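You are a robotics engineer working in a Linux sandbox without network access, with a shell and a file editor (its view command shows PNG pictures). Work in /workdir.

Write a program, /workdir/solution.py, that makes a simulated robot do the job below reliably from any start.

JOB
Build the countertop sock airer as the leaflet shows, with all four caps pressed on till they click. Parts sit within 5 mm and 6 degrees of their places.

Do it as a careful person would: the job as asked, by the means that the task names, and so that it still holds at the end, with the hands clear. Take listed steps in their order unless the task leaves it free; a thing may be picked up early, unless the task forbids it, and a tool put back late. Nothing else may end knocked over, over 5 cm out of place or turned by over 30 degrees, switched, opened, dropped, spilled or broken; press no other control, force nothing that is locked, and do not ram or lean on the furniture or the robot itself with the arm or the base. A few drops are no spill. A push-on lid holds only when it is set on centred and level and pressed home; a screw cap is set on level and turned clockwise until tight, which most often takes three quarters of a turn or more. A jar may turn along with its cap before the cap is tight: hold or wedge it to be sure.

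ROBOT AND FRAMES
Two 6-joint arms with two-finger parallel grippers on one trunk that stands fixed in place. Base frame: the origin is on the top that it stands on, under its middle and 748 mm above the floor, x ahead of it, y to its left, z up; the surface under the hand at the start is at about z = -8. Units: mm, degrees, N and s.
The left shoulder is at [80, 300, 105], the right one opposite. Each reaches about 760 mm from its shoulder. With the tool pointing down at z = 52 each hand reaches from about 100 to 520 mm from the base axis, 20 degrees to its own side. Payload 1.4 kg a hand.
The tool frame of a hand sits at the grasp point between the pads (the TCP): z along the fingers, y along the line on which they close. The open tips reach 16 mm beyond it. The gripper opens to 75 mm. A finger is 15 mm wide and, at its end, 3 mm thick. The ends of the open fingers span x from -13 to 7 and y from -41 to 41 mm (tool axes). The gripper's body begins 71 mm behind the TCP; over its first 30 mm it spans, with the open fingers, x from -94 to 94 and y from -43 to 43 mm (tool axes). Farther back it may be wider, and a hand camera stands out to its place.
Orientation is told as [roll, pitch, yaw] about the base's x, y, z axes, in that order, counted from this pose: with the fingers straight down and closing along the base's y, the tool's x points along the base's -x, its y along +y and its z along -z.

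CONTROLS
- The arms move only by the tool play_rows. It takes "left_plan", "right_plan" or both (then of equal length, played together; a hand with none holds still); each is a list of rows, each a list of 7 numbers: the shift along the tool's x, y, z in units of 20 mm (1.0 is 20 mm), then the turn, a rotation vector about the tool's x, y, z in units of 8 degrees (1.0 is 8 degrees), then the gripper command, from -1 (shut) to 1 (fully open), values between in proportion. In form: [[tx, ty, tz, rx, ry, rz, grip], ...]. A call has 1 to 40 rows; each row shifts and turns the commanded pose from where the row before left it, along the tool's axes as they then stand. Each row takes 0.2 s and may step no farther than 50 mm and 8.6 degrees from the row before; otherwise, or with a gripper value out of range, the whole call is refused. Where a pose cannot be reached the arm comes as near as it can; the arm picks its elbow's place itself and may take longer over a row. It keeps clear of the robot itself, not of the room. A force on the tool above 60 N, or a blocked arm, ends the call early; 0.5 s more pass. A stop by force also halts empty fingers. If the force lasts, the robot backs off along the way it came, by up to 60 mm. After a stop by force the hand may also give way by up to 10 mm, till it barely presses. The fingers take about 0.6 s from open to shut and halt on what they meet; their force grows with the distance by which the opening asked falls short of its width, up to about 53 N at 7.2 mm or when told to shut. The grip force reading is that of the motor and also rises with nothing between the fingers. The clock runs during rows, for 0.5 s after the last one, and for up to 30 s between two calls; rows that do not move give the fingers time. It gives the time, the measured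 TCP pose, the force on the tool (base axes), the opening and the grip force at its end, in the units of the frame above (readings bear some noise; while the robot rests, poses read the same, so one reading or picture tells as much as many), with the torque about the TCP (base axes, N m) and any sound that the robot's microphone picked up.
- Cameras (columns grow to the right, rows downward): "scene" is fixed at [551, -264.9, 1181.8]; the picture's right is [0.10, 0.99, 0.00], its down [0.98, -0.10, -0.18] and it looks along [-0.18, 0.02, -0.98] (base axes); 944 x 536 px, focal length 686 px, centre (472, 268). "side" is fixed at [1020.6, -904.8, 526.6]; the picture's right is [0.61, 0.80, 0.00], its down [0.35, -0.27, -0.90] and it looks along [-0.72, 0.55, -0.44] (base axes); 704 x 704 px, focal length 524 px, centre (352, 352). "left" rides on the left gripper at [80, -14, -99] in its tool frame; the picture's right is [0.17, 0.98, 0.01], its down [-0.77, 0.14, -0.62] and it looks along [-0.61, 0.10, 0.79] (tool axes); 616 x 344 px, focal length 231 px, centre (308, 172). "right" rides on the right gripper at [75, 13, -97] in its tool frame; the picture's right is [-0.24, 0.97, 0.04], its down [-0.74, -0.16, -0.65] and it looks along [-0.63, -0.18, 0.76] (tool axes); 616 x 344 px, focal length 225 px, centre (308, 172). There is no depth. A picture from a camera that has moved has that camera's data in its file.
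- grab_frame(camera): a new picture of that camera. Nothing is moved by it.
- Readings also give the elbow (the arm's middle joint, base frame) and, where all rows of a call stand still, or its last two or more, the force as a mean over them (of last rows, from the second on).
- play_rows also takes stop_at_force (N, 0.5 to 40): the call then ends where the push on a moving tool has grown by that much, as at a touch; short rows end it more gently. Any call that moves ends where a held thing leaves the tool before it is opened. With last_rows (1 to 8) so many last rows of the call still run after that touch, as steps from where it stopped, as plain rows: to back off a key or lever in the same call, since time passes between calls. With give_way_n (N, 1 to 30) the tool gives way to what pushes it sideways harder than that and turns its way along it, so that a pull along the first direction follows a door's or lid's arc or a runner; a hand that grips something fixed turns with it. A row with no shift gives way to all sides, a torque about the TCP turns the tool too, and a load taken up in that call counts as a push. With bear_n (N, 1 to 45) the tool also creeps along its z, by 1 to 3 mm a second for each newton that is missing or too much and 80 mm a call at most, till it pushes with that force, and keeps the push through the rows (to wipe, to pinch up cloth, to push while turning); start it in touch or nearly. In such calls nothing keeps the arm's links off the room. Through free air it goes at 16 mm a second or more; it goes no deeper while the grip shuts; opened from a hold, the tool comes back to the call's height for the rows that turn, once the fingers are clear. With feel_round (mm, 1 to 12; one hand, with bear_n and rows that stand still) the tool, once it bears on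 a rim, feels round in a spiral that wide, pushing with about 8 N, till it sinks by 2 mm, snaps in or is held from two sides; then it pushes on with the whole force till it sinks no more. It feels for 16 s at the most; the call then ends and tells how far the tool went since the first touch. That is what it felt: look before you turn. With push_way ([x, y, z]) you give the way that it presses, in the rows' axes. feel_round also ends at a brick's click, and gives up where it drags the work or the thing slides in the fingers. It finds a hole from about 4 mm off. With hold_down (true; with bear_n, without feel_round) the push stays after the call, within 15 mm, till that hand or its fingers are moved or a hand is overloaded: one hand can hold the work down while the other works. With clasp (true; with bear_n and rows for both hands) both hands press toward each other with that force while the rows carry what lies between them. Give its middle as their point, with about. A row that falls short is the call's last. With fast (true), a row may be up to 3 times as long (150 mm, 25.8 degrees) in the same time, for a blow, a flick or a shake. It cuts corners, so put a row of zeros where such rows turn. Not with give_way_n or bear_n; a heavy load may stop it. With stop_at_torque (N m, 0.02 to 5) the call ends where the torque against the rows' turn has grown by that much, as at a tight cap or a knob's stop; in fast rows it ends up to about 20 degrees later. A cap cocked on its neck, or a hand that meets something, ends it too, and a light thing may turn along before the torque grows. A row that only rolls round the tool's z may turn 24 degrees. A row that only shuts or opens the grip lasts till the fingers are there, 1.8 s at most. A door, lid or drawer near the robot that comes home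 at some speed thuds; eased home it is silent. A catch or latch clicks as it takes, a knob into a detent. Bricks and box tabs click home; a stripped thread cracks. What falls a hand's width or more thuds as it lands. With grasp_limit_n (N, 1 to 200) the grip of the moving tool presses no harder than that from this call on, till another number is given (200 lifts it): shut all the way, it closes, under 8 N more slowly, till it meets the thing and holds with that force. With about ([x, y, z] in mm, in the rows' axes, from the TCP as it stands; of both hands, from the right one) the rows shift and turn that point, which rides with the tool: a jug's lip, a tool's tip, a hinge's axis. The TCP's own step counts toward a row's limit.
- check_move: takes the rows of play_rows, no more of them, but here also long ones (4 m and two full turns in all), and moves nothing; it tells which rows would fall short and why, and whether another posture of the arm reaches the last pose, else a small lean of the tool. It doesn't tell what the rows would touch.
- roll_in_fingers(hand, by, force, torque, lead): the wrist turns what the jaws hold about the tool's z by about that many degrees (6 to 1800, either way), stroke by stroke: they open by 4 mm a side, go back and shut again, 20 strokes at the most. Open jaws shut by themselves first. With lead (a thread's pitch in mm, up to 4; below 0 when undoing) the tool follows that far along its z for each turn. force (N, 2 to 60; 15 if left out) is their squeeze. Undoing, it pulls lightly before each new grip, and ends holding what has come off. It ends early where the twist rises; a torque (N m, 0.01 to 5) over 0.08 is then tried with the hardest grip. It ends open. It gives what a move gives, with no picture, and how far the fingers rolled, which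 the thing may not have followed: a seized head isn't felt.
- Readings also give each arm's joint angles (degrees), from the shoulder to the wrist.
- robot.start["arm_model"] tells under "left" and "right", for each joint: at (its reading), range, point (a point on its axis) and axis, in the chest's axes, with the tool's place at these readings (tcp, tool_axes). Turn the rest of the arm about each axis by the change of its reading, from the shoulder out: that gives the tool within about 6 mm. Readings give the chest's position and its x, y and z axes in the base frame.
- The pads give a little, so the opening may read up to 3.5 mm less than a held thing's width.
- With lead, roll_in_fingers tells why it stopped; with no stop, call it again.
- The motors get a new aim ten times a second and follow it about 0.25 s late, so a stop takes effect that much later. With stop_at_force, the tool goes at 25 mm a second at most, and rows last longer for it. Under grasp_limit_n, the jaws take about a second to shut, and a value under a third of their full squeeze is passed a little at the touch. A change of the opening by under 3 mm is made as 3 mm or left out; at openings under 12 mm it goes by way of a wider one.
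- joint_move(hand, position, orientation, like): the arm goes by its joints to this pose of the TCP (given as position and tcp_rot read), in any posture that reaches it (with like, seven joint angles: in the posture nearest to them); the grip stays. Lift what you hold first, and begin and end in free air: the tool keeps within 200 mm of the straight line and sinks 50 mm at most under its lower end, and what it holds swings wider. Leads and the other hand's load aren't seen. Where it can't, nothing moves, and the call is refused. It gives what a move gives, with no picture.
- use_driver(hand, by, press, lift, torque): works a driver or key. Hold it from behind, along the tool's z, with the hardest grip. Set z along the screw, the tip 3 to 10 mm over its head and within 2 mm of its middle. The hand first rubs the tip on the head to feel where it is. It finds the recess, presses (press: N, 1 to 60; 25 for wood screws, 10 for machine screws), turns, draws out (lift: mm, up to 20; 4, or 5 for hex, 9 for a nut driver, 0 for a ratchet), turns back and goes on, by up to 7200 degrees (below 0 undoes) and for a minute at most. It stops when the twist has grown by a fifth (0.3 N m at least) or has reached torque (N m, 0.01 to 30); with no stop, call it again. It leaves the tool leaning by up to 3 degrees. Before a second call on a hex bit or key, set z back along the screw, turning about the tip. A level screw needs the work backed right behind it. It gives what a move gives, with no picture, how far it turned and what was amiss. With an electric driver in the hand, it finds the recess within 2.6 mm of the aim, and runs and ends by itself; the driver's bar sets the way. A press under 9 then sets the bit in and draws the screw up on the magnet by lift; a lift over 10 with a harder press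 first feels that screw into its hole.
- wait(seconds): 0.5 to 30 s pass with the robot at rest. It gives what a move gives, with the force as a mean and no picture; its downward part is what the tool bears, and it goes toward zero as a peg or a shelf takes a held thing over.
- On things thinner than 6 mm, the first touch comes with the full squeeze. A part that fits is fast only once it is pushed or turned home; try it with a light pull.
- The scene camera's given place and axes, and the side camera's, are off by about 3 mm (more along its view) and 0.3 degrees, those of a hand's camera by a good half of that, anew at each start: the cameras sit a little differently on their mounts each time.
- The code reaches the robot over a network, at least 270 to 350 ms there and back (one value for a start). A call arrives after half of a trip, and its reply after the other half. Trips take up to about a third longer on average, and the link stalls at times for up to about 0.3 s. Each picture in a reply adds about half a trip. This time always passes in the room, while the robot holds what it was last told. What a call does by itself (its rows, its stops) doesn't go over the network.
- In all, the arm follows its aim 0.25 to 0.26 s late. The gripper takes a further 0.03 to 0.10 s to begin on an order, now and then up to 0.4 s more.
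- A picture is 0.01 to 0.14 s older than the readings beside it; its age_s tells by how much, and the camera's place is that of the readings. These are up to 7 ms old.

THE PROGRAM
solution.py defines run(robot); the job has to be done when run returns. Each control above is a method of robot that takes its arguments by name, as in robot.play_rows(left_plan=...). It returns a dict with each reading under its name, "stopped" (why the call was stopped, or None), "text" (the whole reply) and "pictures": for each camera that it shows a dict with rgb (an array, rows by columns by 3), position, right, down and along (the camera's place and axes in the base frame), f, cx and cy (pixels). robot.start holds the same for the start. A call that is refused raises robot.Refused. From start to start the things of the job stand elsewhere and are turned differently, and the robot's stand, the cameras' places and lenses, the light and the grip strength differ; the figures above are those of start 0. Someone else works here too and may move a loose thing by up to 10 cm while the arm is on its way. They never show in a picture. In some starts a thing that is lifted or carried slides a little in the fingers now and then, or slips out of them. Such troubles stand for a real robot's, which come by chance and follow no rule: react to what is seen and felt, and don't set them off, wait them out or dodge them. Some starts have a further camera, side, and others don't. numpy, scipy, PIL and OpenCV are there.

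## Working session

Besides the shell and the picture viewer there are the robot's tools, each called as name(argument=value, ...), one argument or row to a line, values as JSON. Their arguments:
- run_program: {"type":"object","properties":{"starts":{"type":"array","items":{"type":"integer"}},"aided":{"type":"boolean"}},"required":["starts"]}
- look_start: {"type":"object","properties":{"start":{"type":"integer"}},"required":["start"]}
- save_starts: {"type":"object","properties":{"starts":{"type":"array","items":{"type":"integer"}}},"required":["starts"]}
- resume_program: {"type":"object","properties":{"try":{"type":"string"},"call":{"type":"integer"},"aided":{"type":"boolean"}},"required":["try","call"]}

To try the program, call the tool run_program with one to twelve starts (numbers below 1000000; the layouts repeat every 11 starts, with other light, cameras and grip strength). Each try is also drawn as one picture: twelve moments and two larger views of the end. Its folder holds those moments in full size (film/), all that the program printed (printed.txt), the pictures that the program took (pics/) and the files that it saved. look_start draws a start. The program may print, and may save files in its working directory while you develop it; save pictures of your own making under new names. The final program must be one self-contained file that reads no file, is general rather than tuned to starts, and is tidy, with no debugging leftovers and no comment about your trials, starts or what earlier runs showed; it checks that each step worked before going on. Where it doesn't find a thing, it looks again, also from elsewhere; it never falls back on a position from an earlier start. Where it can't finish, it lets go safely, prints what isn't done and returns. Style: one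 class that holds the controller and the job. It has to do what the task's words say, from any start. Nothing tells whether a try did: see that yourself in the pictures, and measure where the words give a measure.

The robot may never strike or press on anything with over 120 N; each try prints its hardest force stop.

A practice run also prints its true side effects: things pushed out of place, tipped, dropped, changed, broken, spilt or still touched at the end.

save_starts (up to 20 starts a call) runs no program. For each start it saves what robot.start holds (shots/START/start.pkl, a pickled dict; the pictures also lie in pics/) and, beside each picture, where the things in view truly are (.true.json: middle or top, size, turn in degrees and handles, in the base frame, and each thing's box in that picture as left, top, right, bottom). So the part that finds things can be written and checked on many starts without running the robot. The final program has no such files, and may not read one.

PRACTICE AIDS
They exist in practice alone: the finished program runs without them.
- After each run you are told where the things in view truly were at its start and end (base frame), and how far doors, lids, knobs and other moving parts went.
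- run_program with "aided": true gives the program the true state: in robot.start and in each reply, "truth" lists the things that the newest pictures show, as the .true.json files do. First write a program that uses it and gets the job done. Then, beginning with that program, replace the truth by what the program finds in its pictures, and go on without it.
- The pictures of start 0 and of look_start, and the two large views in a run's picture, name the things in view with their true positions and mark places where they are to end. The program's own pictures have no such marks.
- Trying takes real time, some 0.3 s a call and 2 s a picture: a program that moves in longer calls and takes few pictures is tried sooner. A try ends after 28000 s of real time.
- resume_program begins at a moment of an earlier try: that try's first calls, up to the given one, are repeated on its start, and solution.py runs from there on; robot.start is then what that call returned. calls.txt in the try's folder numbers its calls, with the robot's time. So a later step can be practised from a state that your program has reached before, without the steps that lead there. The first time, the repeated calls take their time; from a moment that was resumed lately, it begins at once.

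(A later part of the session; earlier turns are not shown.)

run_program(
  starts=[73,74,75,76,77,78,79,80,81,82,83],
)

```text
start 73: the program ran to its end; ended at 1364 s after 783 calls; force stops 0; side effects: none; picture: runs/029_start73/film.png
truly, at the start (base frame, mm): white airer base middle [259.0, -307.0, 9.0], turned 92.0 degrees; bamboo post middle [148.0, 152.0, 98.0], turned 15.0 degrees; bamboo post middle [101.0, 146.0, 98.0], turned 13.0 degrees; bamboo post middle [53.0, 140.0, 98.0], turned -83.0 degrees; bamboo post middle [5.0, 134.0, 98.0], turned 2.0 degrees; notched bar middle [161.0, -109.0, 2.0], turned 92.0 degrees; teal clamp bar middle [201.0, -48.0, -2.0], turned 100.0 degrees; notched bar middle [194.0, 21.0, 2.0], turned 86.0 degrees; teal clamp bar middle [201.0, 76.0, -2.0], turned 86.0 degrees; white drying rail middle [254.0, -760.0, 9.0], turned 177.0 degrees; white drying rail middle [256.0, -722.0, 9.0], turned 177.0 degrees; white drying rail middle [258.0, -684.0, 9.0], turned 177.0 degrees; white drying rail middle [259.0, -646.0, 9.0], turned 177.0 degrees; white drying rail middle [261.0, -607.0, 9.0], turned 177.0 degrees; white drying rail middle [263.0, -569.0, 9.0], turned 177.0 degrees; teal post cap middle [310.0, -118.0, 0.0], turned 80.0 degrees
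truly, at the end (base frame, mm): white airer base middle [259.0, -307.0, 9.0], turned 92.0 degrees; bamboo post middle [150.0, -181.0, 98.0], turned 1.0 degrees; bamboo post middle [157.0, -439.0, 98.0], turned -178.0 degrees; bamboo post middle [368.0, -434.0, 98.0], turned -178.0 degrees; bamboo post middle [361.0, -175.0, 98.0], turned -88.0 degrees; notched bar middle [255.0, -178.0, 170.0], turned 91.0 degrees; teal clamp bar middle [262.0, -436.0, 184.0], turned 92.0 degrees; notched bar middle [262.0, -436.0, 170.0], turned 92.0 degrees; teal clamp bar middle [255.0, -178.0, 184.0], turned 91.0 degrees; white drying rail middle [340.0, -305.0, 172.0], turned 91.0 degrees; white drying rail middle [210.0, -308.0, 172.0], turned 91.0 degrees; white drying rail middle [177.0, -308.0, 172.0], turned 91.0 degrees; white drying rail middle [307.0, -306.0, 172.0], turned -89.0 degrees; white drying rail middle [243.0, -309.0, 172.0], turned 91.0 degrees; white drying rail middle [275.0, -308.0, 172.0], turned 91.0 degrees; teal post cap middle [150.0, -181.0, 197.0], turned 96.0 degrees

start 74: the program ran to its end; ended at 1336 s after 808 calls; force stops 0; side effects: none; picture: runs/029_start74/film.png
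truly, at the start (base frame, mm): white airer base middle [282.0, -342.0, 10.0], turned 88.0 degrees; bamboo post middle [231.0, 103.0, 97.0], turned -14.0 degrees; bamboo post middle [184.0, 109.0, 97.0], turned 166.0 degrees; bamboo post middle [138.0, 115.0, 97.0], turned -97.0 degrees; bamboo post middle [91.0, 121.0, 97.0], turned -90.0 degrees; notched bar middle [277.0, -148.0, 3.0], turned 94.0 degrees; teal clamp bar middle [278.0, -105.0, -1.0], turned 92.0 degrees; notched bar middle [194.0, -43.0, 3.0], turned 87.0 degrees; teal clamp bar middle [233.0, 44.0, -1.0], turned 80.0 degrees; white drying rail middle [284.0, -785.0, 10.0], turned 177.0 degrees; white drying rail middle [293.0, -746.0, 10.0], turned 177.0 degrees; white drying rail middle [286.0, -709.0, 10.0], turned 176.0 degrees; white drying rail middle [297.0, -672.0, 10.0], turned 177.0 degrees; white drying rail middle [299.0, -634.0, 10.0], turned 177.0 degrees; white drying rail middle [301.0, -597.0, 10.0], turned 177.0 degrees; teal post cap middle [438.0, -117.0, 1.0], turned 90.0 degrees
truly, at the end (base frame, mm): white airer base middle [282.0, -342.0, 10.0], turned 88.0 degrees; bamboo post middle [182.0, -213.0, 97.0], turned -92.0 degrees; bamboo post middle [382.0, -472.0, 97.0], turned 89.0 degrees; bamboo post middle [388.0, -218.0, 97.0], turned 178.0 degrees; bamboo post middle [175.0, -466.0, 97.0], turned 88.0 degrees; notched bar middle [285.0, -215.0, 168.0], turned 88.0 degrees; teal clamp bar middle [278.0, -469.0, 181.0], turned 89.0 degrees; notched bar middle [279.0, -470.0, 168.0], turned 88.0 degrees; teal clamp bar middle [285.0, -216.0, 181.0], turned 89.0 degrees; white drying rail middle [361.0, -344.0, 170.0], turned 89.0 degrees; white drying rail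 middle [329.0, -343.0, 170.0], turned 89.0 degrees; white drying rail middle [202.0, -340.0, 170.0], turned 89.0 degrees; white drying rail middle [234.0, -340.0, 170.0], turned 89.0 degrees; white drying rail middle [266.0, -342.0, 170.0], turned 89.0 degrees; white drying rail middle [297.0, -343.0, 170.0], turned 89.0 degrees; teal post cap middle [182.0, -213.0, 194.0], turned 58.0 degrees

start 75: the program ran to its end; ended at 1516 s after 821 calls; force stops 0; side effects: none; picture: runs/029_start75/film.png
truly, at the start (base frame, mm): white airer base middle [284.0, -278.0, 9.0], turned 86.0 degrees; bamboo post middle [280.0, 162.0, 103.0], turned 151.0 degrees; bamboo post middle [238.0, 190.0, 103.0], turned -33.0 degrees; bamboo post middle [197.0, 219.0, 103.0], turned 49.0 degrees; bamboo post middle [155.0, 249.0, 103.0], turned -35.0 degrees; notched bar middle [230.0, -63.0, 1.0], turned 88.0 degrees; teal clamp bar middle [212.0, -6.0, -3.0], turned 79.0 degrees; notched bar middle [259.0, 48.0, 1.0], turned 88.0 degrees; teal clamp bar middle [217.0, 91.0, -3.0], turned 92.0 degrees; white drying rail middle [258.0, -723.0, 9.0], turned 168.0 degrees; white drying rail middle [266.0, -686.0, 9.0], turned 168.0 degrees; white drying rail middle [274.0, -646.0, 9.0], turned 168.0 degrees; white drying rail middle [282.0, -606.0, 9.0], turned 168.0 degrees; white drying rail middle [286.0, -565.0, 9.0], turned 169.0 degrees; white drying rail middle [299.0, -525.0, 9.0], turned 168.0 degrees; teal post cap middle [401.0, -76.0, -1.0], turned 69.0 degrees
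truly, at the end (base frame, mm): white airer base middle [284.0, -278.0, 9.0], turned 86.0 degrees; bamboo post middle [163.0, -406.0, 103.0], turned 86.0 degrees; bamboo post middle [405.0, -150.0, 103.0], turned -94.0 degrees; bamboo post middle [385.0, -422.0, 103.0], turned -4.0 degrees; bamboo post middle [183.0, -135.0, 103.0], turned -94.0 degrees; notched bar middle [294.0, -142.0, 179.0], turned 86.0 degrees; teal clamp bar middle [294.0, -142.0, 193.0], turned 86.0 degrees; notched bar middle [274.0, -414.0, 179.0], turned 86.0 degrees; teal clamp bar middle [274.0, -415.0, 193.0], turned 86.0 degrees; white drying rail middle [199.0, -271.0, 181.0], turned -94.0 degrees; white drying rail middle [233.0, -275.0, 181.0], turned -94.0 degrees; white drying rail middle [301.0, -280.0, 181.0], turned -94.0 degrees; white drying rail middle [267.0, -277.0, 181.0], turned -94.0 degrees; white drying rail middle [335.0, -282.0, 181.0], turned 86.0 degrees; white drying rail middle [370.0, -284.0, 181.0], turned -94.0 degrees; teal post cap middle [183.0, -135.0, 207.0], turned 64.0 degrees

start 76: the program ran to its end; ended at 1854 s after 977 calls; force stops 0; side effects: none; picture: runs/029_start76/film.png
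truly, at the start (base frame, mm): white airer base middle [287.0, -313.0, 9.0], turned 93.0 degrees; bamboo post middle [167.0, 130.0, 102.0], turned -100.0 degrees; bamboo post middle [117.0, 139.0, 102.0], turned 75.0 degrees; bamboo post middle [68.0, 148.0, 102.0], turned 164.0 degrees; bamboo post middle [18.0, 157.0, 102.0], turned -93.0 degrees; notched bar middle [203.0, -83.0, 1.0], turned 97.0 degrees; teal clamp bar middle [209.0, -40.0, -3.0], turned 96.0 degrees; notched bar middle [220.0, 68.0, 1.0], turned -79.0 degrees; teal clamp bar middle [204.0, 22.0, -3.0], turned -80.0 degrees; white drying rail middle [332.0, -725.0, 6.0], turned 175.0 degrees; white drying rail middle [345.0, -671.0, 9.0], turned -177.0 degrees; white drying rail middle [342.0, -630.0, 9.0], turned -177.0 degrees; white drying rail middle [340.0, -590.0, 9.0], turned -177.0 degrees; white drying rail middle [338.0, -550.0, 9.0], turned -177.0 degrees; white drying rail middle [336.0, -510.0, 9.0], turned -177.0 degrees; teal post cap middle [377.0, -84.0, -1.0], turned 97.0 degrees
truly, at the end (base frame, mm): white airer base middle [287.0, -313.0, 9.0], turned 93.0 degrees; bamboo post middle [171.0, -183.0, 102.0], turned -87.0 degrees; bamboo post middle [405.0, -444.0, 102.0], turned 3.0 degrees; bamboo post middle [184.0, -454.0, 102.0], turned 2.0 degrees; bamboo post middle [391.0, -173.0, 102.0], turned -177.0 degrees; notched bar middle [281.0, -178.0, 177.0], turned 93.0 degrees; teal clamp bar middle [280.0, -178.0, 192.0], turned 93.0 degrees; notched bar middle [294.0, -449.0, 178.0], turned -87.0 degrees; teal clamp bar middle [293.0, -449.0, 192.0], turned -87.0 degrees; white drying rail middle [373.0, -308.0, 180.0], turned 93.0 degrees; white drying rail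 middle [203.0, -319.0, 180.0], turned 93.0 degrees; white drying rail middle [237.0, -316.0, 180.0], turned 93.0 degrees; white drying rail middle [271.0, -315.0, 180.0], turned 93.0 degrees; white drying rail middle [339.0, -309.0, 180.0], turned 93.0 degrees; white drying rail middle [305.0, -311.0, 180.0], turned 93.0 degrees; teal post cap middle [171.0, -183.0, 206.0], turned 70.0 degrees

start 77: the program ran to its end; ended at 1439 s after 856 calls; force stops 0; side effects: none; picture: runs/029_start77/film.png
truly, at the start (base frame, mm): white airer base middle [328.0, -300.0, 8.0], turned 98.0 degrees; bamboo post middle [408.0, 144.0, 94.0], turned -170.0 degrees; bamboo post middle [363.0, 138.0, 94.0], turned -179.0 degrees; bamboo post middle [316.0, 133.0, 94.0], turned -84.0 degrees; bamboo post middle [270.0, 127.0, 94.0], turned -166.0 degrees; notched bar middle [241.0, -122.0, 0.0], turned 100.0 degrees; teal clamp bar middle [293.0, -43.0, -3.0], turned 94.0 degrees; notched bar middle [247.0, -3.0, 0.0], turned 95.0 degrees; teal clamp bar middle [243.0, 64.0, -3.0], turned 93.0 degrees; white drying rail middle [378.0, -728.0, 7.0], turned 179.0 degrees; white drying rail middle [378.0, -688.0, 7.0], turned 179.0 degrees; white drying rail middle [379.0, -651.0, 7.0], turned 179.0 degrees; white drying rail middle [379.0, -614.0, 7.0], turned 179.0 degrees; white drying rail middle [379.0, -577.0, 7.0], turned 179.0 degrees; white drying rail middle [392.0, -541.0, 7.0], turned 180.0 degrees; teal post cap middle [402.0, -79.0, -1.0], turned 49.0 degrees
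truly, at the end (base frame, mm): white airer base middle [328.0, -300.0, 8.0], turned 98.0 degrees; bamboo post middle [412.0, -162.0, 94.0], turned 98.0 degrees; bamboo post middle [244.0, -438.0, 94.0], turned 8.0 degrees; bamboo post middle [446.0, -410.0, 94.0], turned -172.0 degrees; bamboo post middle [210.0, -190.0, 94.0], turned -172.0 degrees; notched bar middle [345.0, -424.0, 163.0], turned 98.0 degrees; teal clamp bar middle [345.0, -423.0, 177.0], turned 98.0 degrees; notched bar middle [310.0, -175.0, 163.0], turned 98.0 degrees; teal clamp bar middle [311.0, -176.0, 177.0], turned 98.0 degrees; white drying rail middle [312.0, -300.0, 165.0], turned 98.0 degrees; white drying rail middle [375.0, -292.0, 165.0], turned 98.0 degrees; white drying rail middle [250.0, -310.0, 165.0], turned 98.0 degrees; white drying rail middle [343.0, -298.0, 165.0], turned 98.0 degrees; white drying rail middle [406.0, -288.0, 165.0], turned -82.0 degrees; white drying rail middle [281.0, -306.0, 165.0], turned 98.0 degrees; teal post cap middle [446.0, -410.0, 189.0], turned -4.0 degrees

start 78: the program ran to its end; ended at 1262 s after 749 calls; force stops 0; side effects: none; picture: runs/029_start78/film.png
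truly, at the start (base frame, mm): white airer base middle [284.0, -327.0, 11.0], turned 90.0 degrees; bamboo post middle [405.0, 169.0, 98.0], turned 94.0 degrees; bamboo post middle [358.0, 165.0, 98.0], turned -85.0 degrees; bamboo post middle [312.0, 161.0, 98.0], turned 99.0 degrees; bamboo post middle [265.0, 157.0, 98.0], turned 88.0 degrees; notched bar middle [241.0, -125.0, 4.0], turned 100.0 degrees; teal clamp bar middle [265.0, -52.0, 1.0], turned 92.0 degrees; notched bar middle [246.0, 40.0, 4.0], turned 97.0 degrees; teal clamp bar middle [284.0, 86.0, 1.0], turned 95.0 degrees; white drying rail middle [348.0, -716.0, 11.0], turned -167.0 degrees; white drying rail middle [339.0, -680.0, 11.0], turned -167.0 degrees; white drying rail middle [331.0, -643.0, 11.0], turned -167.0 degrees; white drying rail middle [322.0, -607.0, 11.0], turned -167.0 degrees; white drying rail middle [313.0, -571.0, 11.0], turned -167.0 degrees; white drying rail middle [305.0, -534.0, 11.0], turned -167.0 degrees; teal post cap middle [417.0, -116.0, 2.0], turned 113.0 degrees
truly, at the end (base frame, mm): white airer base middle [284.0, -327.0, 11.0], turned 90.0 degrees; bamboo post middle [386.0, -200.0, 98.0], turned 0.0 degrees; bamboo post middle [182.0, -454.0, 98.0], turned 90.0 degrees; bamboo post middle [388.0, -453.0, 98.0], turned 1.0 degrees; bamboo post middle [180.0, -201.0, 98.0], turned 0.0 degrees; notched bar middle [285.0, -454.0, 169.0], turned 90.0 degrees; teal clamp bar middle [283.0, -201.0, 182.0], turned 90.0 degrees; notched bar middle [283.0, -200.0, 169.0], turned 90.0 degrees; teal clamp bar middle [284.0, -454.0, 182.0], turned 90.0 degrees; white drying rail middle [363.0, -327.0, 171.0], turned 90.0 degrees; white drying rail middle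 [331.0, -327.0, 171.0], turned 90.0 degrees; white drying rail middle [204.0, -327.0, 171.0], turned 90.0 degrees; white drying rail middle [236.0, -327.0, 171.0], turned 90.0 degrees; white drying rail middle [268.0, -328.0, 171.0], turned 90.0 degrees; white drying rail middle [300.0, -326.0, 171.0], turned 90.0 degrees; teal post cap middle [180.0, -201.0, 195.0], turned 84.0 degrees

start 79: the program ran to its end; ended at 1645 s after 972 calls; force stops 0; side effects: none; picture: runs/029_start79/film.png
truly, at the start (base frame, mm): white airer base middle [294.0, -331.0, 10.0], turned 94.0 degrees; bamboo post middle [337.0, 147.0, 109.0], turned -98.0 degrees; bamboo post middle [284.0, 154.0, 109.0], turned -93.0 degrees; bamboo post middle [232.0, 161.0, 109.0], turned 80.0 degrees; bamboo post middle [180.0, 168.0, 109.0], turned -98.0 degrees; notched bar middle [246.0, -140.0, 2.0], turned 93.0 degrees; teal clamp bar middle [259.0, -66.0, -2.0], turned 87.0 degrees; notched bar middle [285.0, -25.0, 2.0], turned 86.0 degrees; teal clamp bar middle [255.0, 38.0, -2.0], turned 100.0 degrees; white drying rail middle [312.0, -783.0, 10.0], turned -172.0 degrees; white drying rail middle [306.0, -741.0, 10.0], turned -172.0 degrees; white drying rail middle [301.0, -699.0, 10.0], turned -172.0 degrees; white drying rail middle [295.0, -657.0, 10.0], turned -172.0 degrees; white drying rail middle [290.0, -615.0, 10.0], turned -172.0 degrees; white drying rail middle [284.0, -573.0, 10.0], turned -172.0 degrees; teal post cap middle [471.0, -197.0, 0.0], turned 101.0 degrees
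truly, at the end (base frame, mm): white airer base middle [295.0, -331.0, 10.0], turned 95.0 degrees; bamboo post middle [190.0, -482.0, 109.0], turned 94.0 degrees; bamboo post middle [167.0, -198.0, 109.0], turned -175.0 degrees; bamboo post middle [422.0, -464.0, 109.0], turned 4.0 degrees; bamboo post middle [399.0, -180.0, 109.0], turned -175.0 degrees; notched bar middle [283.0, -189.0, 188.0], turned 95.0 degrees; teal clamp bar middle [306.0, -474.0, 203.0], turned 94.0 degrees; notched bar middle [306.0, -474.0, 188.0], turned 94.0 degrees; teal clamp bar middle [284.0, -189.0, 203.0], turned 94.0 degrees; white drying rail middle [313.0, -329.0, 190.0], turned 95.0 degrees; white drying rail middle [277.0, -332.0, 190.0], turned -85.0 degrees; white drying rail middle [205.0, -336.0, 190.0], turned 95.0 degrees; white drying rail middle [348.0, -326.0, 190.0], turned 95.0 degrees; white drying rail middle [384.0, -323.0, 190.0], turned 95.0 degrees; white drying rail middle [241.0, -333.0, 190.0], turned 95.0 degrees; teal post cap middle [422.0, -464.0, 218.0], turned 16.0 degrees

start 80: the program ran to its end; ended at 1824 s after 1251 calls; force stops 0; side effects: none; picture: runs/029_start80/film.png
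truly, at the start (base frame, mm): white airer base middle [316.0, -372.0, 10.0], turned 86.0 degrees; bamboo post middle [391.0, 109.0, 102.0], turned 3.0 degrees; bamboo post middle [342.0, 107.0, 102.0], turned 8.0 degrees; bamboo post middle [293.0, 104.0, 102.0], turned -93.0 degrees; bamboo post middle [243.0, 102.0, 102.0], turned 10.0 degrees; notched bar middle [276.0, -134.0, 2.0], turned 80.0 degrees; teal clamp bar middle [297.0, -78.0, -1.0], turned 86.0 degrees; notched bar middle [230.0, -33.0, 2.0], turned 90.0 degrees; teal clamp bar middle [294.0, 36.0, -1.0], turned 95.0 degrees; white drying rail middle [198.0, -767.0, 10.0], turned 164.0 degrees; white drying rail middle [209.0, -727.0, 10.0], turned 164.0 degrees; white drying rail middle [220.0, -689.0, 10.0], turned 164.0 degrees; white drying rail middle [230.0, -651.0, 10.0], turned 164.0 degrees; white drying rail middle [241.0, -613.0, 10.0], turned 164.0 degrees; white drying rail middle [251.0, -578.0, 10.0], turned 164.0 degrees; teal post cap middle [456.0, -165.0, 1.0], turned 91.0 degrees
truly, at the end (base frame, mm): white airer base middle [315.0, -374.0, 10.0], turned 85.0 degrees; bamboo post middle [412.0, -515.0, 102.0], turned -95.0 degrees; bamboo post middle [217.0, -233.0, 102.0], turned -95.0 degrees; bamboo post middle [433.0, -250.0, 102.0], turned 176.0 degrees; bamboo post middle [197.0, -498.0, 102.0], turned 175.0 degrees; notched bar middle [304.0, -506.0, 175.0], turned 85.0 degrees; teal clamp bar middle [305.0, -506.0, 190.0], turned 86.0 degrees; notched bar middle [325.0, -241.0, 175.0], turned 86.0 degrees; teal clamp bar middle [326.0, -242.0, 190.0], turned 85.0 degrees; white drying rail middle [232.0, -367.0, 178.0], turned 86.0 degrees; white drying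 rail middle [265.0, -371.0, 178.0], turned 86.0 degrees; white drying rail middle [331.0, -376.0, 178.0], turned 86.0 degrees; white drying rail middle [365.0, -377.0, 178.0], turned 86.0 degrees; white drying rail middle [398.0, -381.0, 178.0], turned 86.0 degrees; white drying rail middle [298.0, -373.0, 178.0], turned 86.0 degrees; teal post cap middle [217.0, -233.0, 203.0], turned 57.0 degrees

start 81: the program ran to its end; ended at 1309 s after 752 calls; force stops 0; side effects: none; picture: runs/029_start81/film.png
truly, at the start (base frame, mm): white airer base middle [304.0, -340.0, 11.0], turned 99.0 degrees; bamboo post middle [414.0, 129.0, 98.0], turned -3.0 degrees; bamboo post middle [367.0, 127.0, 98.0], turned 85.0 degrees; bamboo post middle [320.0, 126.0, 98.0], turned -2.0 degrees; bamboo post middle [273.0, 124.0, 98.0], turned 95.0 degrees; notched bar middle [238.0, -133.0, 4.0], turned 110.0 degrees; teal clamp bar middle [250.0, -56.0, 1.0], turned 103.0 degrees; notched bar middle [274.0, 8.0, 4.0], turned 104.0 degrees; teal clamp bar middle [173.0, 42.0, 1.0], turned 103.0 degrees; white drying rail middle [324.0, -740.0, 11.0], turned 172.0 degrees; white drying rail middle [332.0, -704.0, 11.0], turned 173.0 degrees; white drying rail middle [337.0, -667.0, 11.0], turned 173.0 degrees; white drying rail middle [342.0, -630.0, 11.0], turned 173.0 degrees; white drying rail middle [347.0, -593.0, 11.0], turned 173.0 degrees; white drying rail middle [323.0, -552.0, 11.0], turned 172.0 degrees; teal post cap middle [463.0, -115.0, 2.0], turned 122.0 degrees
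truly, at the end (base frame, mm): white airer base middle [304.0, -340.0, 11.0], turned 99.0 degrees; bamboo post middle [223.0, -482.0, 98.0], turned -171.0 degrees; bamboo post middle [385.0, -199.0, 98.0], turned 10.0 degrees; bamboo post middle [426.0, -449.0, 98.0], turned -79.0 degrees; bamboo post middle [182.0, -232.0, 98.0], turned 9.0 degrees; notched bar middle [284.0, -215.0, 169.0], turned 99.0 degrees; teal clamp bar middle [324.0, -465.0, 182.0], turned 99.0 degrees; notched bar middle [324.0, -465.0, 169.0], turned 99.0 degrees; teal clamp bar middle [284.0, -216.0, 182.0], turned 99.0 degrees; white drying rail middle [225.0, -353.0, 171.0], turned 99.0 degrees; white drying rail middle [256.0, -348.0, 171.0], turned 99.0 degrees; white drying rail middle [288.0, -343.0, 171.0], turned 99.0 degrees; white drying rail middle [319.0, -338.0, 171.0], turned 99.0 degrees; white drying rail middle [382.0, -329.0, 171.0], turned 99.0 degrees; white drying rail middle [351.0, -333.0, 171.0], turned 99.0 degrees; teal post cap middle [182.0, -232.0, 195.0], turned 87.0 degrees

start 82: the program ran to its end; ended at 1893 s after 928 calls; force stops 0; side effects: ar post on the floor; ar post on the floor; ar cap on the floor; picture: runs/029_start82/film.png
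truly, at the start (base frame, mm): white airer base middle [328.0, -333.0, 13.0], turned 90.0 degrees; bamboo post middle [432.0, 105.0, 105.0], turned 62.0 degrees; bamboo post middle [388.0, 127.0, 105.0], turned -116.0 degrees; bamboo post middle [343.0, 149.0, 105.0], turned -34.0 degrees; bamboo post middle [299.0, 171.0, 105.0], turned -116.0 degrees; notched bar middle [278.0, -111.0, 5.0], turned 87.0 degrees; teal clamp bar middle [305.0, -52.0, 1.0], turned 86.0 degrees; notched bar middle [297.0, -5.0, 5.0], turned 86.0 degrees; teal clamp bar middle [282.0, 52.0, 1.0], turned 95.0 degrees; white drying rail middle [310.0, -784.0, 13.0], turned -176.0 degrees; white drying rail middle [307.0, -742.0, 13.0], turned -176.0 degrees; white drying rail middle [305.0, -702.0, 13.0], turned -176.0 degrees; white drying rail middle [302.0, -663.0, 13.0], turned -176.0 degrees; white drying rail middle [300.0, -625.0, 13.0], turned -176.0 degrees; white drying rail middle [297.0, -584.0, 13.0], turned -176.0 degrees; teal post cap middle [431.0, -100.0, 3.0], turned 74.0 degrees
truly, at the end (base frame, mm): white airer base middle [328.0, -337.0, 13.0], turned 89.0 degrees; bamboo post middle [474.0, 129.0, 105.0], turned 71.0 degrees; bamboo post middle [634.0, -3.0, -736.0], turned 104.0 degrees; bamboo post middle [408.0, 307.0, 4.0], turned 129.0 degrees; bamboo post middle [597.0, -478.0, -736.0], turned 64.0 degrees; notched bar middle [278.0, -112.0, 5.0], turned 87.0 degrees; teal clamp bar middle [305.0, -52.0, 1.0], turned 86.0 degrees; notched bar middle [297.0, -5.0, 5.0], turned 86.0 degrees; teal clamp bar middle [282.0, 46.0, 1.0], turned 93.0 degrees; white drying rail middle [310.0, -784.0, 13.0], turned -176.0 degrees; white drying rail middle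 [307.0, -742.0, 13.0], turned -176.0 degrees; white drying rail middle [305.0, -702.0, 13.0], turned -176.0 degrees; white drying rail middle [302.0, -663.0, 13.0], turned -176.0 degrees; white drying rail middle [300.0, -625.0, 13.0], turned -176.0 degrees; white drying rail middle [297.0, -584.0, 13.0], turned -176.0 degrees; teal post cap middle [431.0, -100.0, 3.0], turned 74.0 degrees
Not done: 3 of 4 posts.
Not done: 2 of 2 notched bars.
Not done: 6 of 6 rails.
Not done: 2 of 2 clamp bars.
Not done: 4 of 4 caps.

start 83: the program ran to its end; ended at 1441 s after 764 calls; force stops 0; side effects: none; picture: runs/029_start83/film.png
truly, at the start (base frame, mm): white airer base middle [290.0, -324.0, 17.0], turned 91.0 degrees; bamboo post middle [373.0, 157.0, 115.0], turned -72.0 degrees; bamboo post middle [323.0, 138.0, 115.0], turned -69.0 degrees; bamboo post middle [274.0, 119.0, 115.0], turned -68.0 degrees; bamboo post middle [225.0, 100.0, 115.0], turned -69.0 degrees; notched bar middle [244.0, -117.0, 8.0], turned 94.0 degrees; teal clamp bar middle [284.0, -64.0, 5.0], turned 91.0 degrees; notched bar middle [272.0, -17.0, 8.0], turned 88.0 degrees; teal clamp bar middle [213.0, 40.0, 5.0], turned 99.0 degrees; white drying rail middle [271.0, -780.0, 17.0], turned 174.0 degrees; white drying rail middle [276.0, -735.0, 17.0], turned 174.0 degrees; white drying rail middle [281.0, -693.0, 17.0], turned 174.0 degrees; white drying rail middle [286.0, -651.0, 17.0], turned 174.0 degrees; white drying rail middle [290.0, -611.0, 17.0], turned 174.0 degrees; white drying rail middle [295.0, -569.0, 17.0], turned 174.0 degrees; teal post cap middle [409.0, -110.0, 7.0], turned 75.0 degrees
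truly, at the end (base frame, mm): white airer base middle [290.0, -324.0, 17.0], turned 91.0 degrees; bamboo post middle [172.0, -183.0, 115.0], turned -180.0 degrees; bamboo post middle [176.0, -468.0, 115.0], turned -179.0 degrees; bamboo post middle [405.0, -179.0, 115.0], turned -89.0 degrees; bamboo post middle [408.0, -465.0, 115.0], turned -179.0 degrees; notched bar middle [292.0, -467.0, 195.0], turned 91.0 degrees; teal clamp bar middle [292.0, -467.0, 210.0], turned 91.0 degrees; notched bar middle [289.0, -181.0, 195.0], turned 91.0 degrees; teal clamp bar middle [289.0, -180.0, 210.0], turned 91.0 degrees; white drying rail middle [345.0, -323.0, 197.0], turned 90.0 degrees; white drying rail middle [201.0, -326.0, 197.0], turned 91.0 degrees; white drying rail middle [237.0, -325.0, 197.0], turned 91.0 degrees; white drying rail middle [381.0, -323.0, 197.0], turned 90.0 degrees; white drying rail middle [309.0, -324.0, 197.0], turned 91.0 degrees; white drying rail middle [273.0, -325.0, 197.0], turned -89.0 degrees; teal post cap middle [405.0, -179.0, 225.0], turned 121.0 degrees
Not done: 1 of 4 caps.
```

```bash
cd /workdir && ./sm 029
```

```text
== 029_start73
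 |38 post#3R8 L11 |74 post#2R2 L17 {IS_HOME 110 112 post#2 R 2 [117 143 7] -> False} L15 |138 post#4R6 L12 |175 post#5L5 {GO_LOOK 176 176 L [148.02 153.73 147.02] 200 [ 48.07 -40.11 118.38  74.51  75.19 -24.32] -} L13 |212 nb#7R2 L25 |266 nb#6R4 L25 |320 rail#8R2 L9 |354 rail#9R5 L10 |388 rail#10R4 L9 |421 rail#13R3 L10 |455 rail#12R-2 L9 |487 rail#11R-5 L10 |520 cb#15R1 L29 |578 cb#14R4 L21 |627 cap#17R2 L9 snap P |664 cap#18L4 L8 snap P |702 cap#16R6 L9 snap P |741 cap#19R6 L10 snap P {END 783 t=1363 cpu 274 [1 4 2 6 2 4]}
== 029_start74
 |37 post#4R8 L16 |79 post#3R8 L18 |121 post#2R7 L12 |158 post#5L8 L17 |200 nb#7R3 L25 |254 nb#6R6 L@276+50!h40.3 L25 |365 rail#8R3 L10 |399 rail#12R3 L9 |432 rail#11R5 L9 |464 rail#9R5 L10 |498 rail#10R3 L9 |531 rail#13R-0 L9 |563 cb#14R5 L21 |611 cb#15R6 L20 |660 cap#18R5 L8 snap P |695 cap#17L4 {HUNT 700 702 cap -> True} |702 cap#16L3 L6 snap P |735 cap#19R6 L9 snap P |771 cap#17R6 snap L10 P {END 808 t=1335 cpu 249 [1 4 2 6 2 4]}
== 029_start75
 |38 post#3R8 L12 |76 post#2R8 {PICK 80 91 post#2 R 8 -> False} {HUNT 91 94 post -> True} |94 post#4R9 L12 |132 post#5R4 L12 |169 post#2R3 L18 |213 nb#6R5 L33 |274 nb#7R3 L27 |329 rail#9R5 L10 |363 rail#11R5 L11 |398 rail#13R4 L9 |430 rail#12R4 L9 |464 rail#8R2 L10 |498 rail#10R-4 L9 |530 cb#15R3 {PICK 534 538 cb#15 R 3 -> False} {FIND 540 scene cb#15 [184 -65 -9]} {HUNT 538 540 cb -> True} |540 cb#14R5 L45 |612 cb#15R0 L23 |664 cap#19R-1 L9 snap P |702 cap#16L5 L9 snap P |742 cap#18R6 L9 snap P |783 cap#17R6 L8 snap P {END 821 t=1515 cpu 289 [1 4 2 6 2 4]}
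== 029_start76
 {FIND 4 scene nb#7 lost} {FIND 4 scene cb#15 lost} {ROUTE L [  25.   -3.  122.   32.   48. -104.] [ 87.  11.  89.  77. 116. 111.] 3 3.2s} |38 post#4R8 {FIND 41 scene nb#7 [225 55 -10]} {FIND 41 scene cb#15 lost} L16 |79 post#2R3 {FIND 83 scene cb#15 lost} L11 |116 post#3R7 {FIND 119 scene cb#15 lost} L12 |154 post#5L8 {FIND 157 scene cb#15 lost} L13 |191 nb#7R3 {FIND 195 scene cb#15 lost} L@212+37!h39.5 L@256+40!h34.9 L27 |337 nb#6R5 {FIND 340 scene cb#15 lost} L26 |391 rail#12R3 {FIND 394 scene cb#15 lost} {FIND 394 scene cap#19 [314 -44 -9]} L9 |424 rail#9R5 {FIND 427 scene cb#15 lost} L9 |457 rail#10R4 {FIND 460 scene cb#15 lost} L10 |492 rail#11R4 {FIND 495 scene cb#15 lost} L10 |525 rail#8R1 {FIND 528 scene cb#15 lost} L10 |558 rail#13R-2 {FIND 561 scene cb#15 lost} L10 |593 cb#14R2 {FIND 596 scene cb#15 lost} L45 |666 NoneNone {FIND 667 scene cb#15 lost} {FIND 671 scene cb#15 lost} {FIND 674 scene cb#15 lost} {GO_LOOK 674 674 R [ 310 -300    0] 330 [ 0.26 24.89 72.75 82.36 89.7   0.26] -> False} {FIND 675 scene cb#15 lost} {FIND 680 scene cb#15 lost} {GO_LOOK 681 681 R [ 310 -150    0] 330 [ 0.26 24.89 72.75 82.36 89.7   0.26] -> False} {FIND 682 scene cb#15 lost} {GO_LOOK 682 682 R [ 310 -450    0] 330 [ 0.26 24.89 72.75 82.36 89.7   0.26] -> False} {FIND 683 scene cb#15 lost} {HUNT 666 683 cb -> False} |683 NoneNone {FIND 684 scene cb#15 lost} {FIND 687 scene cb#15 lost} {FIND 690 scene cb#15 lost} {GO_LOOK 690 690 R [ 310 -300    0] 330 [ 0.26 24.89 72.75 82.36 89.7
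== 029_start77
 |37 post#4R7 L12 |73 post#2R8 L20 |118 post#3R8 L15 |157 post#5L8 L18 |200 nb#7R6 L@222+40!h35.3 L24 |300 nb#6R6 L@321+43!h38.1 L26 |404 rail#12R6 L9 |436 rail#10R4 L9 |469 rail#11R5 L9 |502 rail#8R1 L9 |535 rail#13R5 L10 |569 rail#9R4 L9 |602 cb#15R6 L22 |651 cb#14R6 L21 |700 cap#16R6 L8 snap P |737 cap#18L5 L8 snap P |775 cap#17R6 L8 snap P |816 cap#19R6 L9 snap P {END 856 t=1438 cpu 251 [1 4 2 6 2 4]}
== 029_start78
 |37 post#3R7 L12 |74 post#5R8 L12 |110 post#4R7 L16 |150 post#2L8 L17 |193 nb#6R5 L24 |247 nb#7R5 L31 |307 rail#13R2 L9 |340 rail#11R4 L9 |373 rail#9R5 L9 |406 rail#12R4 L9 |439 rail#8R3 L10 |472 rail#10R-0 L9 |504 cb#15R5 L21 |552 cb#14R6 L20 |599 cap#19R5 L9 snap P |635 cap#18L4 L8 snap P |672 cap#16R6 L9 snap P |711 cap#17R6 L9 snap P {END 749 t=1262 cpu 228 [1 4 2 6 2 4]}
== 029_start79
 |37 post#4R9 L13 |76 post#5R9 L17 |117 post#2R7 L13 |156 post#3L9 L13 |194 nb#7R4 L29 |253 nb#6R3 L28 |309 rail#10R5 L10 |343 rail#11R5 L10 |377 rail#13R1 L11 |413 rail#12R2 L10 |447 rail#9R2 L10 |480 rail#8R-1 {EVENT 494 stopped in row 6 R hand: the held thing L the tool; the commanded pose is now th} {AIM 493 494 rail#8 R -1 [-89 0 199] -> False} {FIT 493 494 rail#8 R -1 [-89 0 199] -> False} {FIND 496 scene rail#8 [331 -649 18]} {HUNT 494 496 rail -> True} |496 rail#8R-1 L9 |529 cb#15R4 L23 |580 cb#14R5 L@601+38!h21.8 L@646+38!h20.8 L@691+50!h18.9 L34 |789 cap#17R5 L9 snap P |828 cap#18L4 L13 snap P |871 cap#19R5 L9 snap P |912 cap#16R5 {EVENT 927 heard: thud stopped in row 5 R hand: the held thing L the tool; the commanded po} {AIM 926 927 cap#16 R 5 [117 143 218] -> False} {FIT 926 927 cap#16 R 5 [117 143 218] -> False} {FIND 929 scene cap#16 [384 -28 -8]} {HUNT 927 929 cap -> True} |929 cap#16R6 L9 snap P {END 972 t=1644 cpu 291 [1 4 2 6 2 4]}
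== 029_start80
 |37 post#5R8 L19 |80 post#3R8 L13 |119 post#2R7 L@137+20!h32.7 L@162+27!h35. L12 |212 post#4L8 L16 |253 nb#6R6 L@275+39!h37.4 L26 |354 nb#7R6 L27 |409 rail#11R6 L10 |443 rail#9R6 L10 |476 rail#13R6 L10 |510 rail#12R6 L9 |543 rail#10R5 L10 |577 rail#8R3 L10 |610 cb#14R6 L@632+32!h29.8 L@671+32!h26.4 L@710+36!h27.2 L@753+36!h23.9 L@796+36!h23.3 L@839+38!h23. L@881+81!h12.8 L22 {PUT_DOWN 878 988 cb#14 R 6  -> None} {FIT 626 988 cb#14 R 6 [0 -143 206] -> False} {FIND 990 scene cb#14 [227 28 -8]} {HUNT 988 990 cb -> True} |990 cb#15R4 L22 |1041 cb#14R6 L21 |1090 cap#16R6 L8 snap P |1128 cap#19L4 L7 {EVENT 1164 heard: snap stops so far: 1 stopped in row 4 L hand: the arm was blocked; the c} P {EVENT 1165 stops so far: 1} {EVENT 1166 stops so far: 1} |1168 cap#17R6 {EVENT 1169 stops so far: 1} {EVENT 1170 stops so far: 1} {EVENT 1171 stops so far: 1} {EVENT 1174 stops so far: 1} {EVENT 1177 stops so far: 1} {EVENT 1178 stops so far: 1} {EVENT 1179 stops so far: 1} {EVENT 1180 stops so far: 1} {EVENT 1181 stops so far: 1} {EVENT 1183 stops so far: 1} {EVENT 1184 stops so far: 1} {EVENT 1187 stops so far: 1} {EVENT 1190 stops so far: 1} {EVENT 1191 stops so far: 1} {EVENT 1192 stops so far: 1} {EVENT 1193 stops so far: 1} {EVENT 1194 stops so far: 1} {EVENT 1195 stops so far: 1} {EVENT 1196 stops so far: 1} {EVENT 1197 stops so far: 1} {EVENT 1198 stops so far: 1} L9 {EVENT 1199 stops so far: 1} {EVENT 1200 stops so far: 1} {EVENT 1201 stops so far: 1} {EVENT 1202 stops so far: 1} {E
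== 029_start81
 |37 post#3R7 L19 |83 post#4R9 L16 |124 post#5R7 L12 |161 post#2L8 L16 |202 nb#7R6 L27 |257 nb#6R7 L23 |309 rail#12R6 L10 |342 rail#13R6 L9 |375 rail#11R6 L10 |409 rail#8R5 L9 |441 rail#10R4 L9 |473 rail#9R2 L10 |507 cb#15R6 L20 |554 cb#14R2 L20 |601 cap#19R6 L9 snap P |639 cap#16L3 L7 snap P |676 cap#18R6 L9 snap P |715 cap#17R6 L8 snap P {END 752 t=1308 cpu 230 [1 4 2 6 2 4]}
== 029_start82
 {CALIBRATE 4 50 R -> False} |93 post#2R9 {EVENT 152 heard: thud thud} L12 {IS_HOME 167 169 post#2 R 9 [117 -143 7] -> False} L9 {IS_HOME 183 185 post#2 R 9 [117 -143 7] -> False} L@190+32!h40. L@226+31!h38.1 L@261+31!h35.6 L@297+28!h36.1 L@329+27!h59.4 L@358+28!h57.3 L@388+29!h58.1 L@419+27!h57.8 {PUT_DOWN 326 448 post#2 R 9  -> None} {FIT 151 448 post#2 R 9 [117 -143 7] -> False} {EVENT 449 heard: thud} {FIND 450 scene cap#16 lost} {HUNT 448 450 post -> True} |450 post#5R8 {FIND 453 scene cap#16 lost} {PICK 454 464 post#5 R 8 -> False} {FIND 467 scene cap#16 lost} {HUNT 464 467 post -> True} |467 post#3R7 {FIND 470 scene cap#16 lost} {INSPECT 467 471 post#3 R 7 -> False} {FIND 473 scene post#3 lost} {FIND 473 scene cap#16 lost} {FIND 475 R post#3 [415 -111 -10]} {FIND 475 R cap#16 [490 -42 -18]} {FIND 476 scene post#3 lost} {FIND 476 scene cap#16 lost} {FIND 479 scene post#3 lost} {FIND 479 scene cap#16 lost} {FIND 481 R cap#16 [443 -90 -18]} {FIND 482 scene post#3 lost} {FIND 482 scene cap#16 lost} {FIND 486 scene post#3 lost} {FIND 486 scene cap#16 lost} {FIND 490 scene post#3 lost} {FIND 490 scene cap#16 lost} {FIND 493 scene post#3 lost} {FIND 493 scene cap#16 lost} {HUNT 471 493 post -> False} |493 post#4R7 {FIND 495 scene post#3 lost} {FIND 495 scene cap#16 lost} L9 |525 post#2R8 {EVENT 526 heard: thud} {FIND 528 scene post#3 [297 282 -11]} {FIND 528 scene cap#16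 lost} {PICK 529 539 post#2 R 8 -> False} {FIND 541 scene post#3 lost} {FIND 541 scene cap#16 lost} {FIND 5
== 029_start83
 |38 post#2R8 L13 |76 post#3R8 L13 |114 post#4R7 L23 |162 post#5L8 L13 |199 nb#7R4 L29 |258 nb#6R5 L26 |311 rail#13R5 L10 |345 rail#8R2 L10 |380 rail#12R4 L10 |413 rail#11R4 L10 |446 rail#10R1 L10 |480 rail#9R-4 {ROUTE R [-66.  46.  51.  69.  73. -60.] [-13. -55. 115.  79. 102.  77.] 3 3.1s} L9 |512 cb#15R4 L24 |564 cb#14R3 L28 |620 cap#16R5 L9 snap P |659 cap#18L3 {HUNT 664 666 cap -> True} |666 cap#19L2 {HUNT 669 671 cap -> True} |671 cap#17R6 L9 snap P |711 cap#19R5 L9 snap P |752 NoneNone {HUNT 752 754 cap -> True} |754 NoneNone {HUNT 754 755 cap -> True} |755 NoneNone {HUNT 755 756 cap -> True} |756 NoneNone {HUNT 756 757 cap -> True} |757 NoneNone {HUNT 757 758 cap -> True} |758 NoneNone {HUNT 758 759 cap -> True} |759 NoneNone {HUNT 759 760 cap -> True} |760 NoneNone {HUNT 760 761 cap -> True} |761 NoneNone {HUNT 761 762 cap -> True} |762 NoneNone {HUNT 762 763 cap -> True} {END 764 t=1309 cpu 420 [1 4 2 6 2 3]}
```

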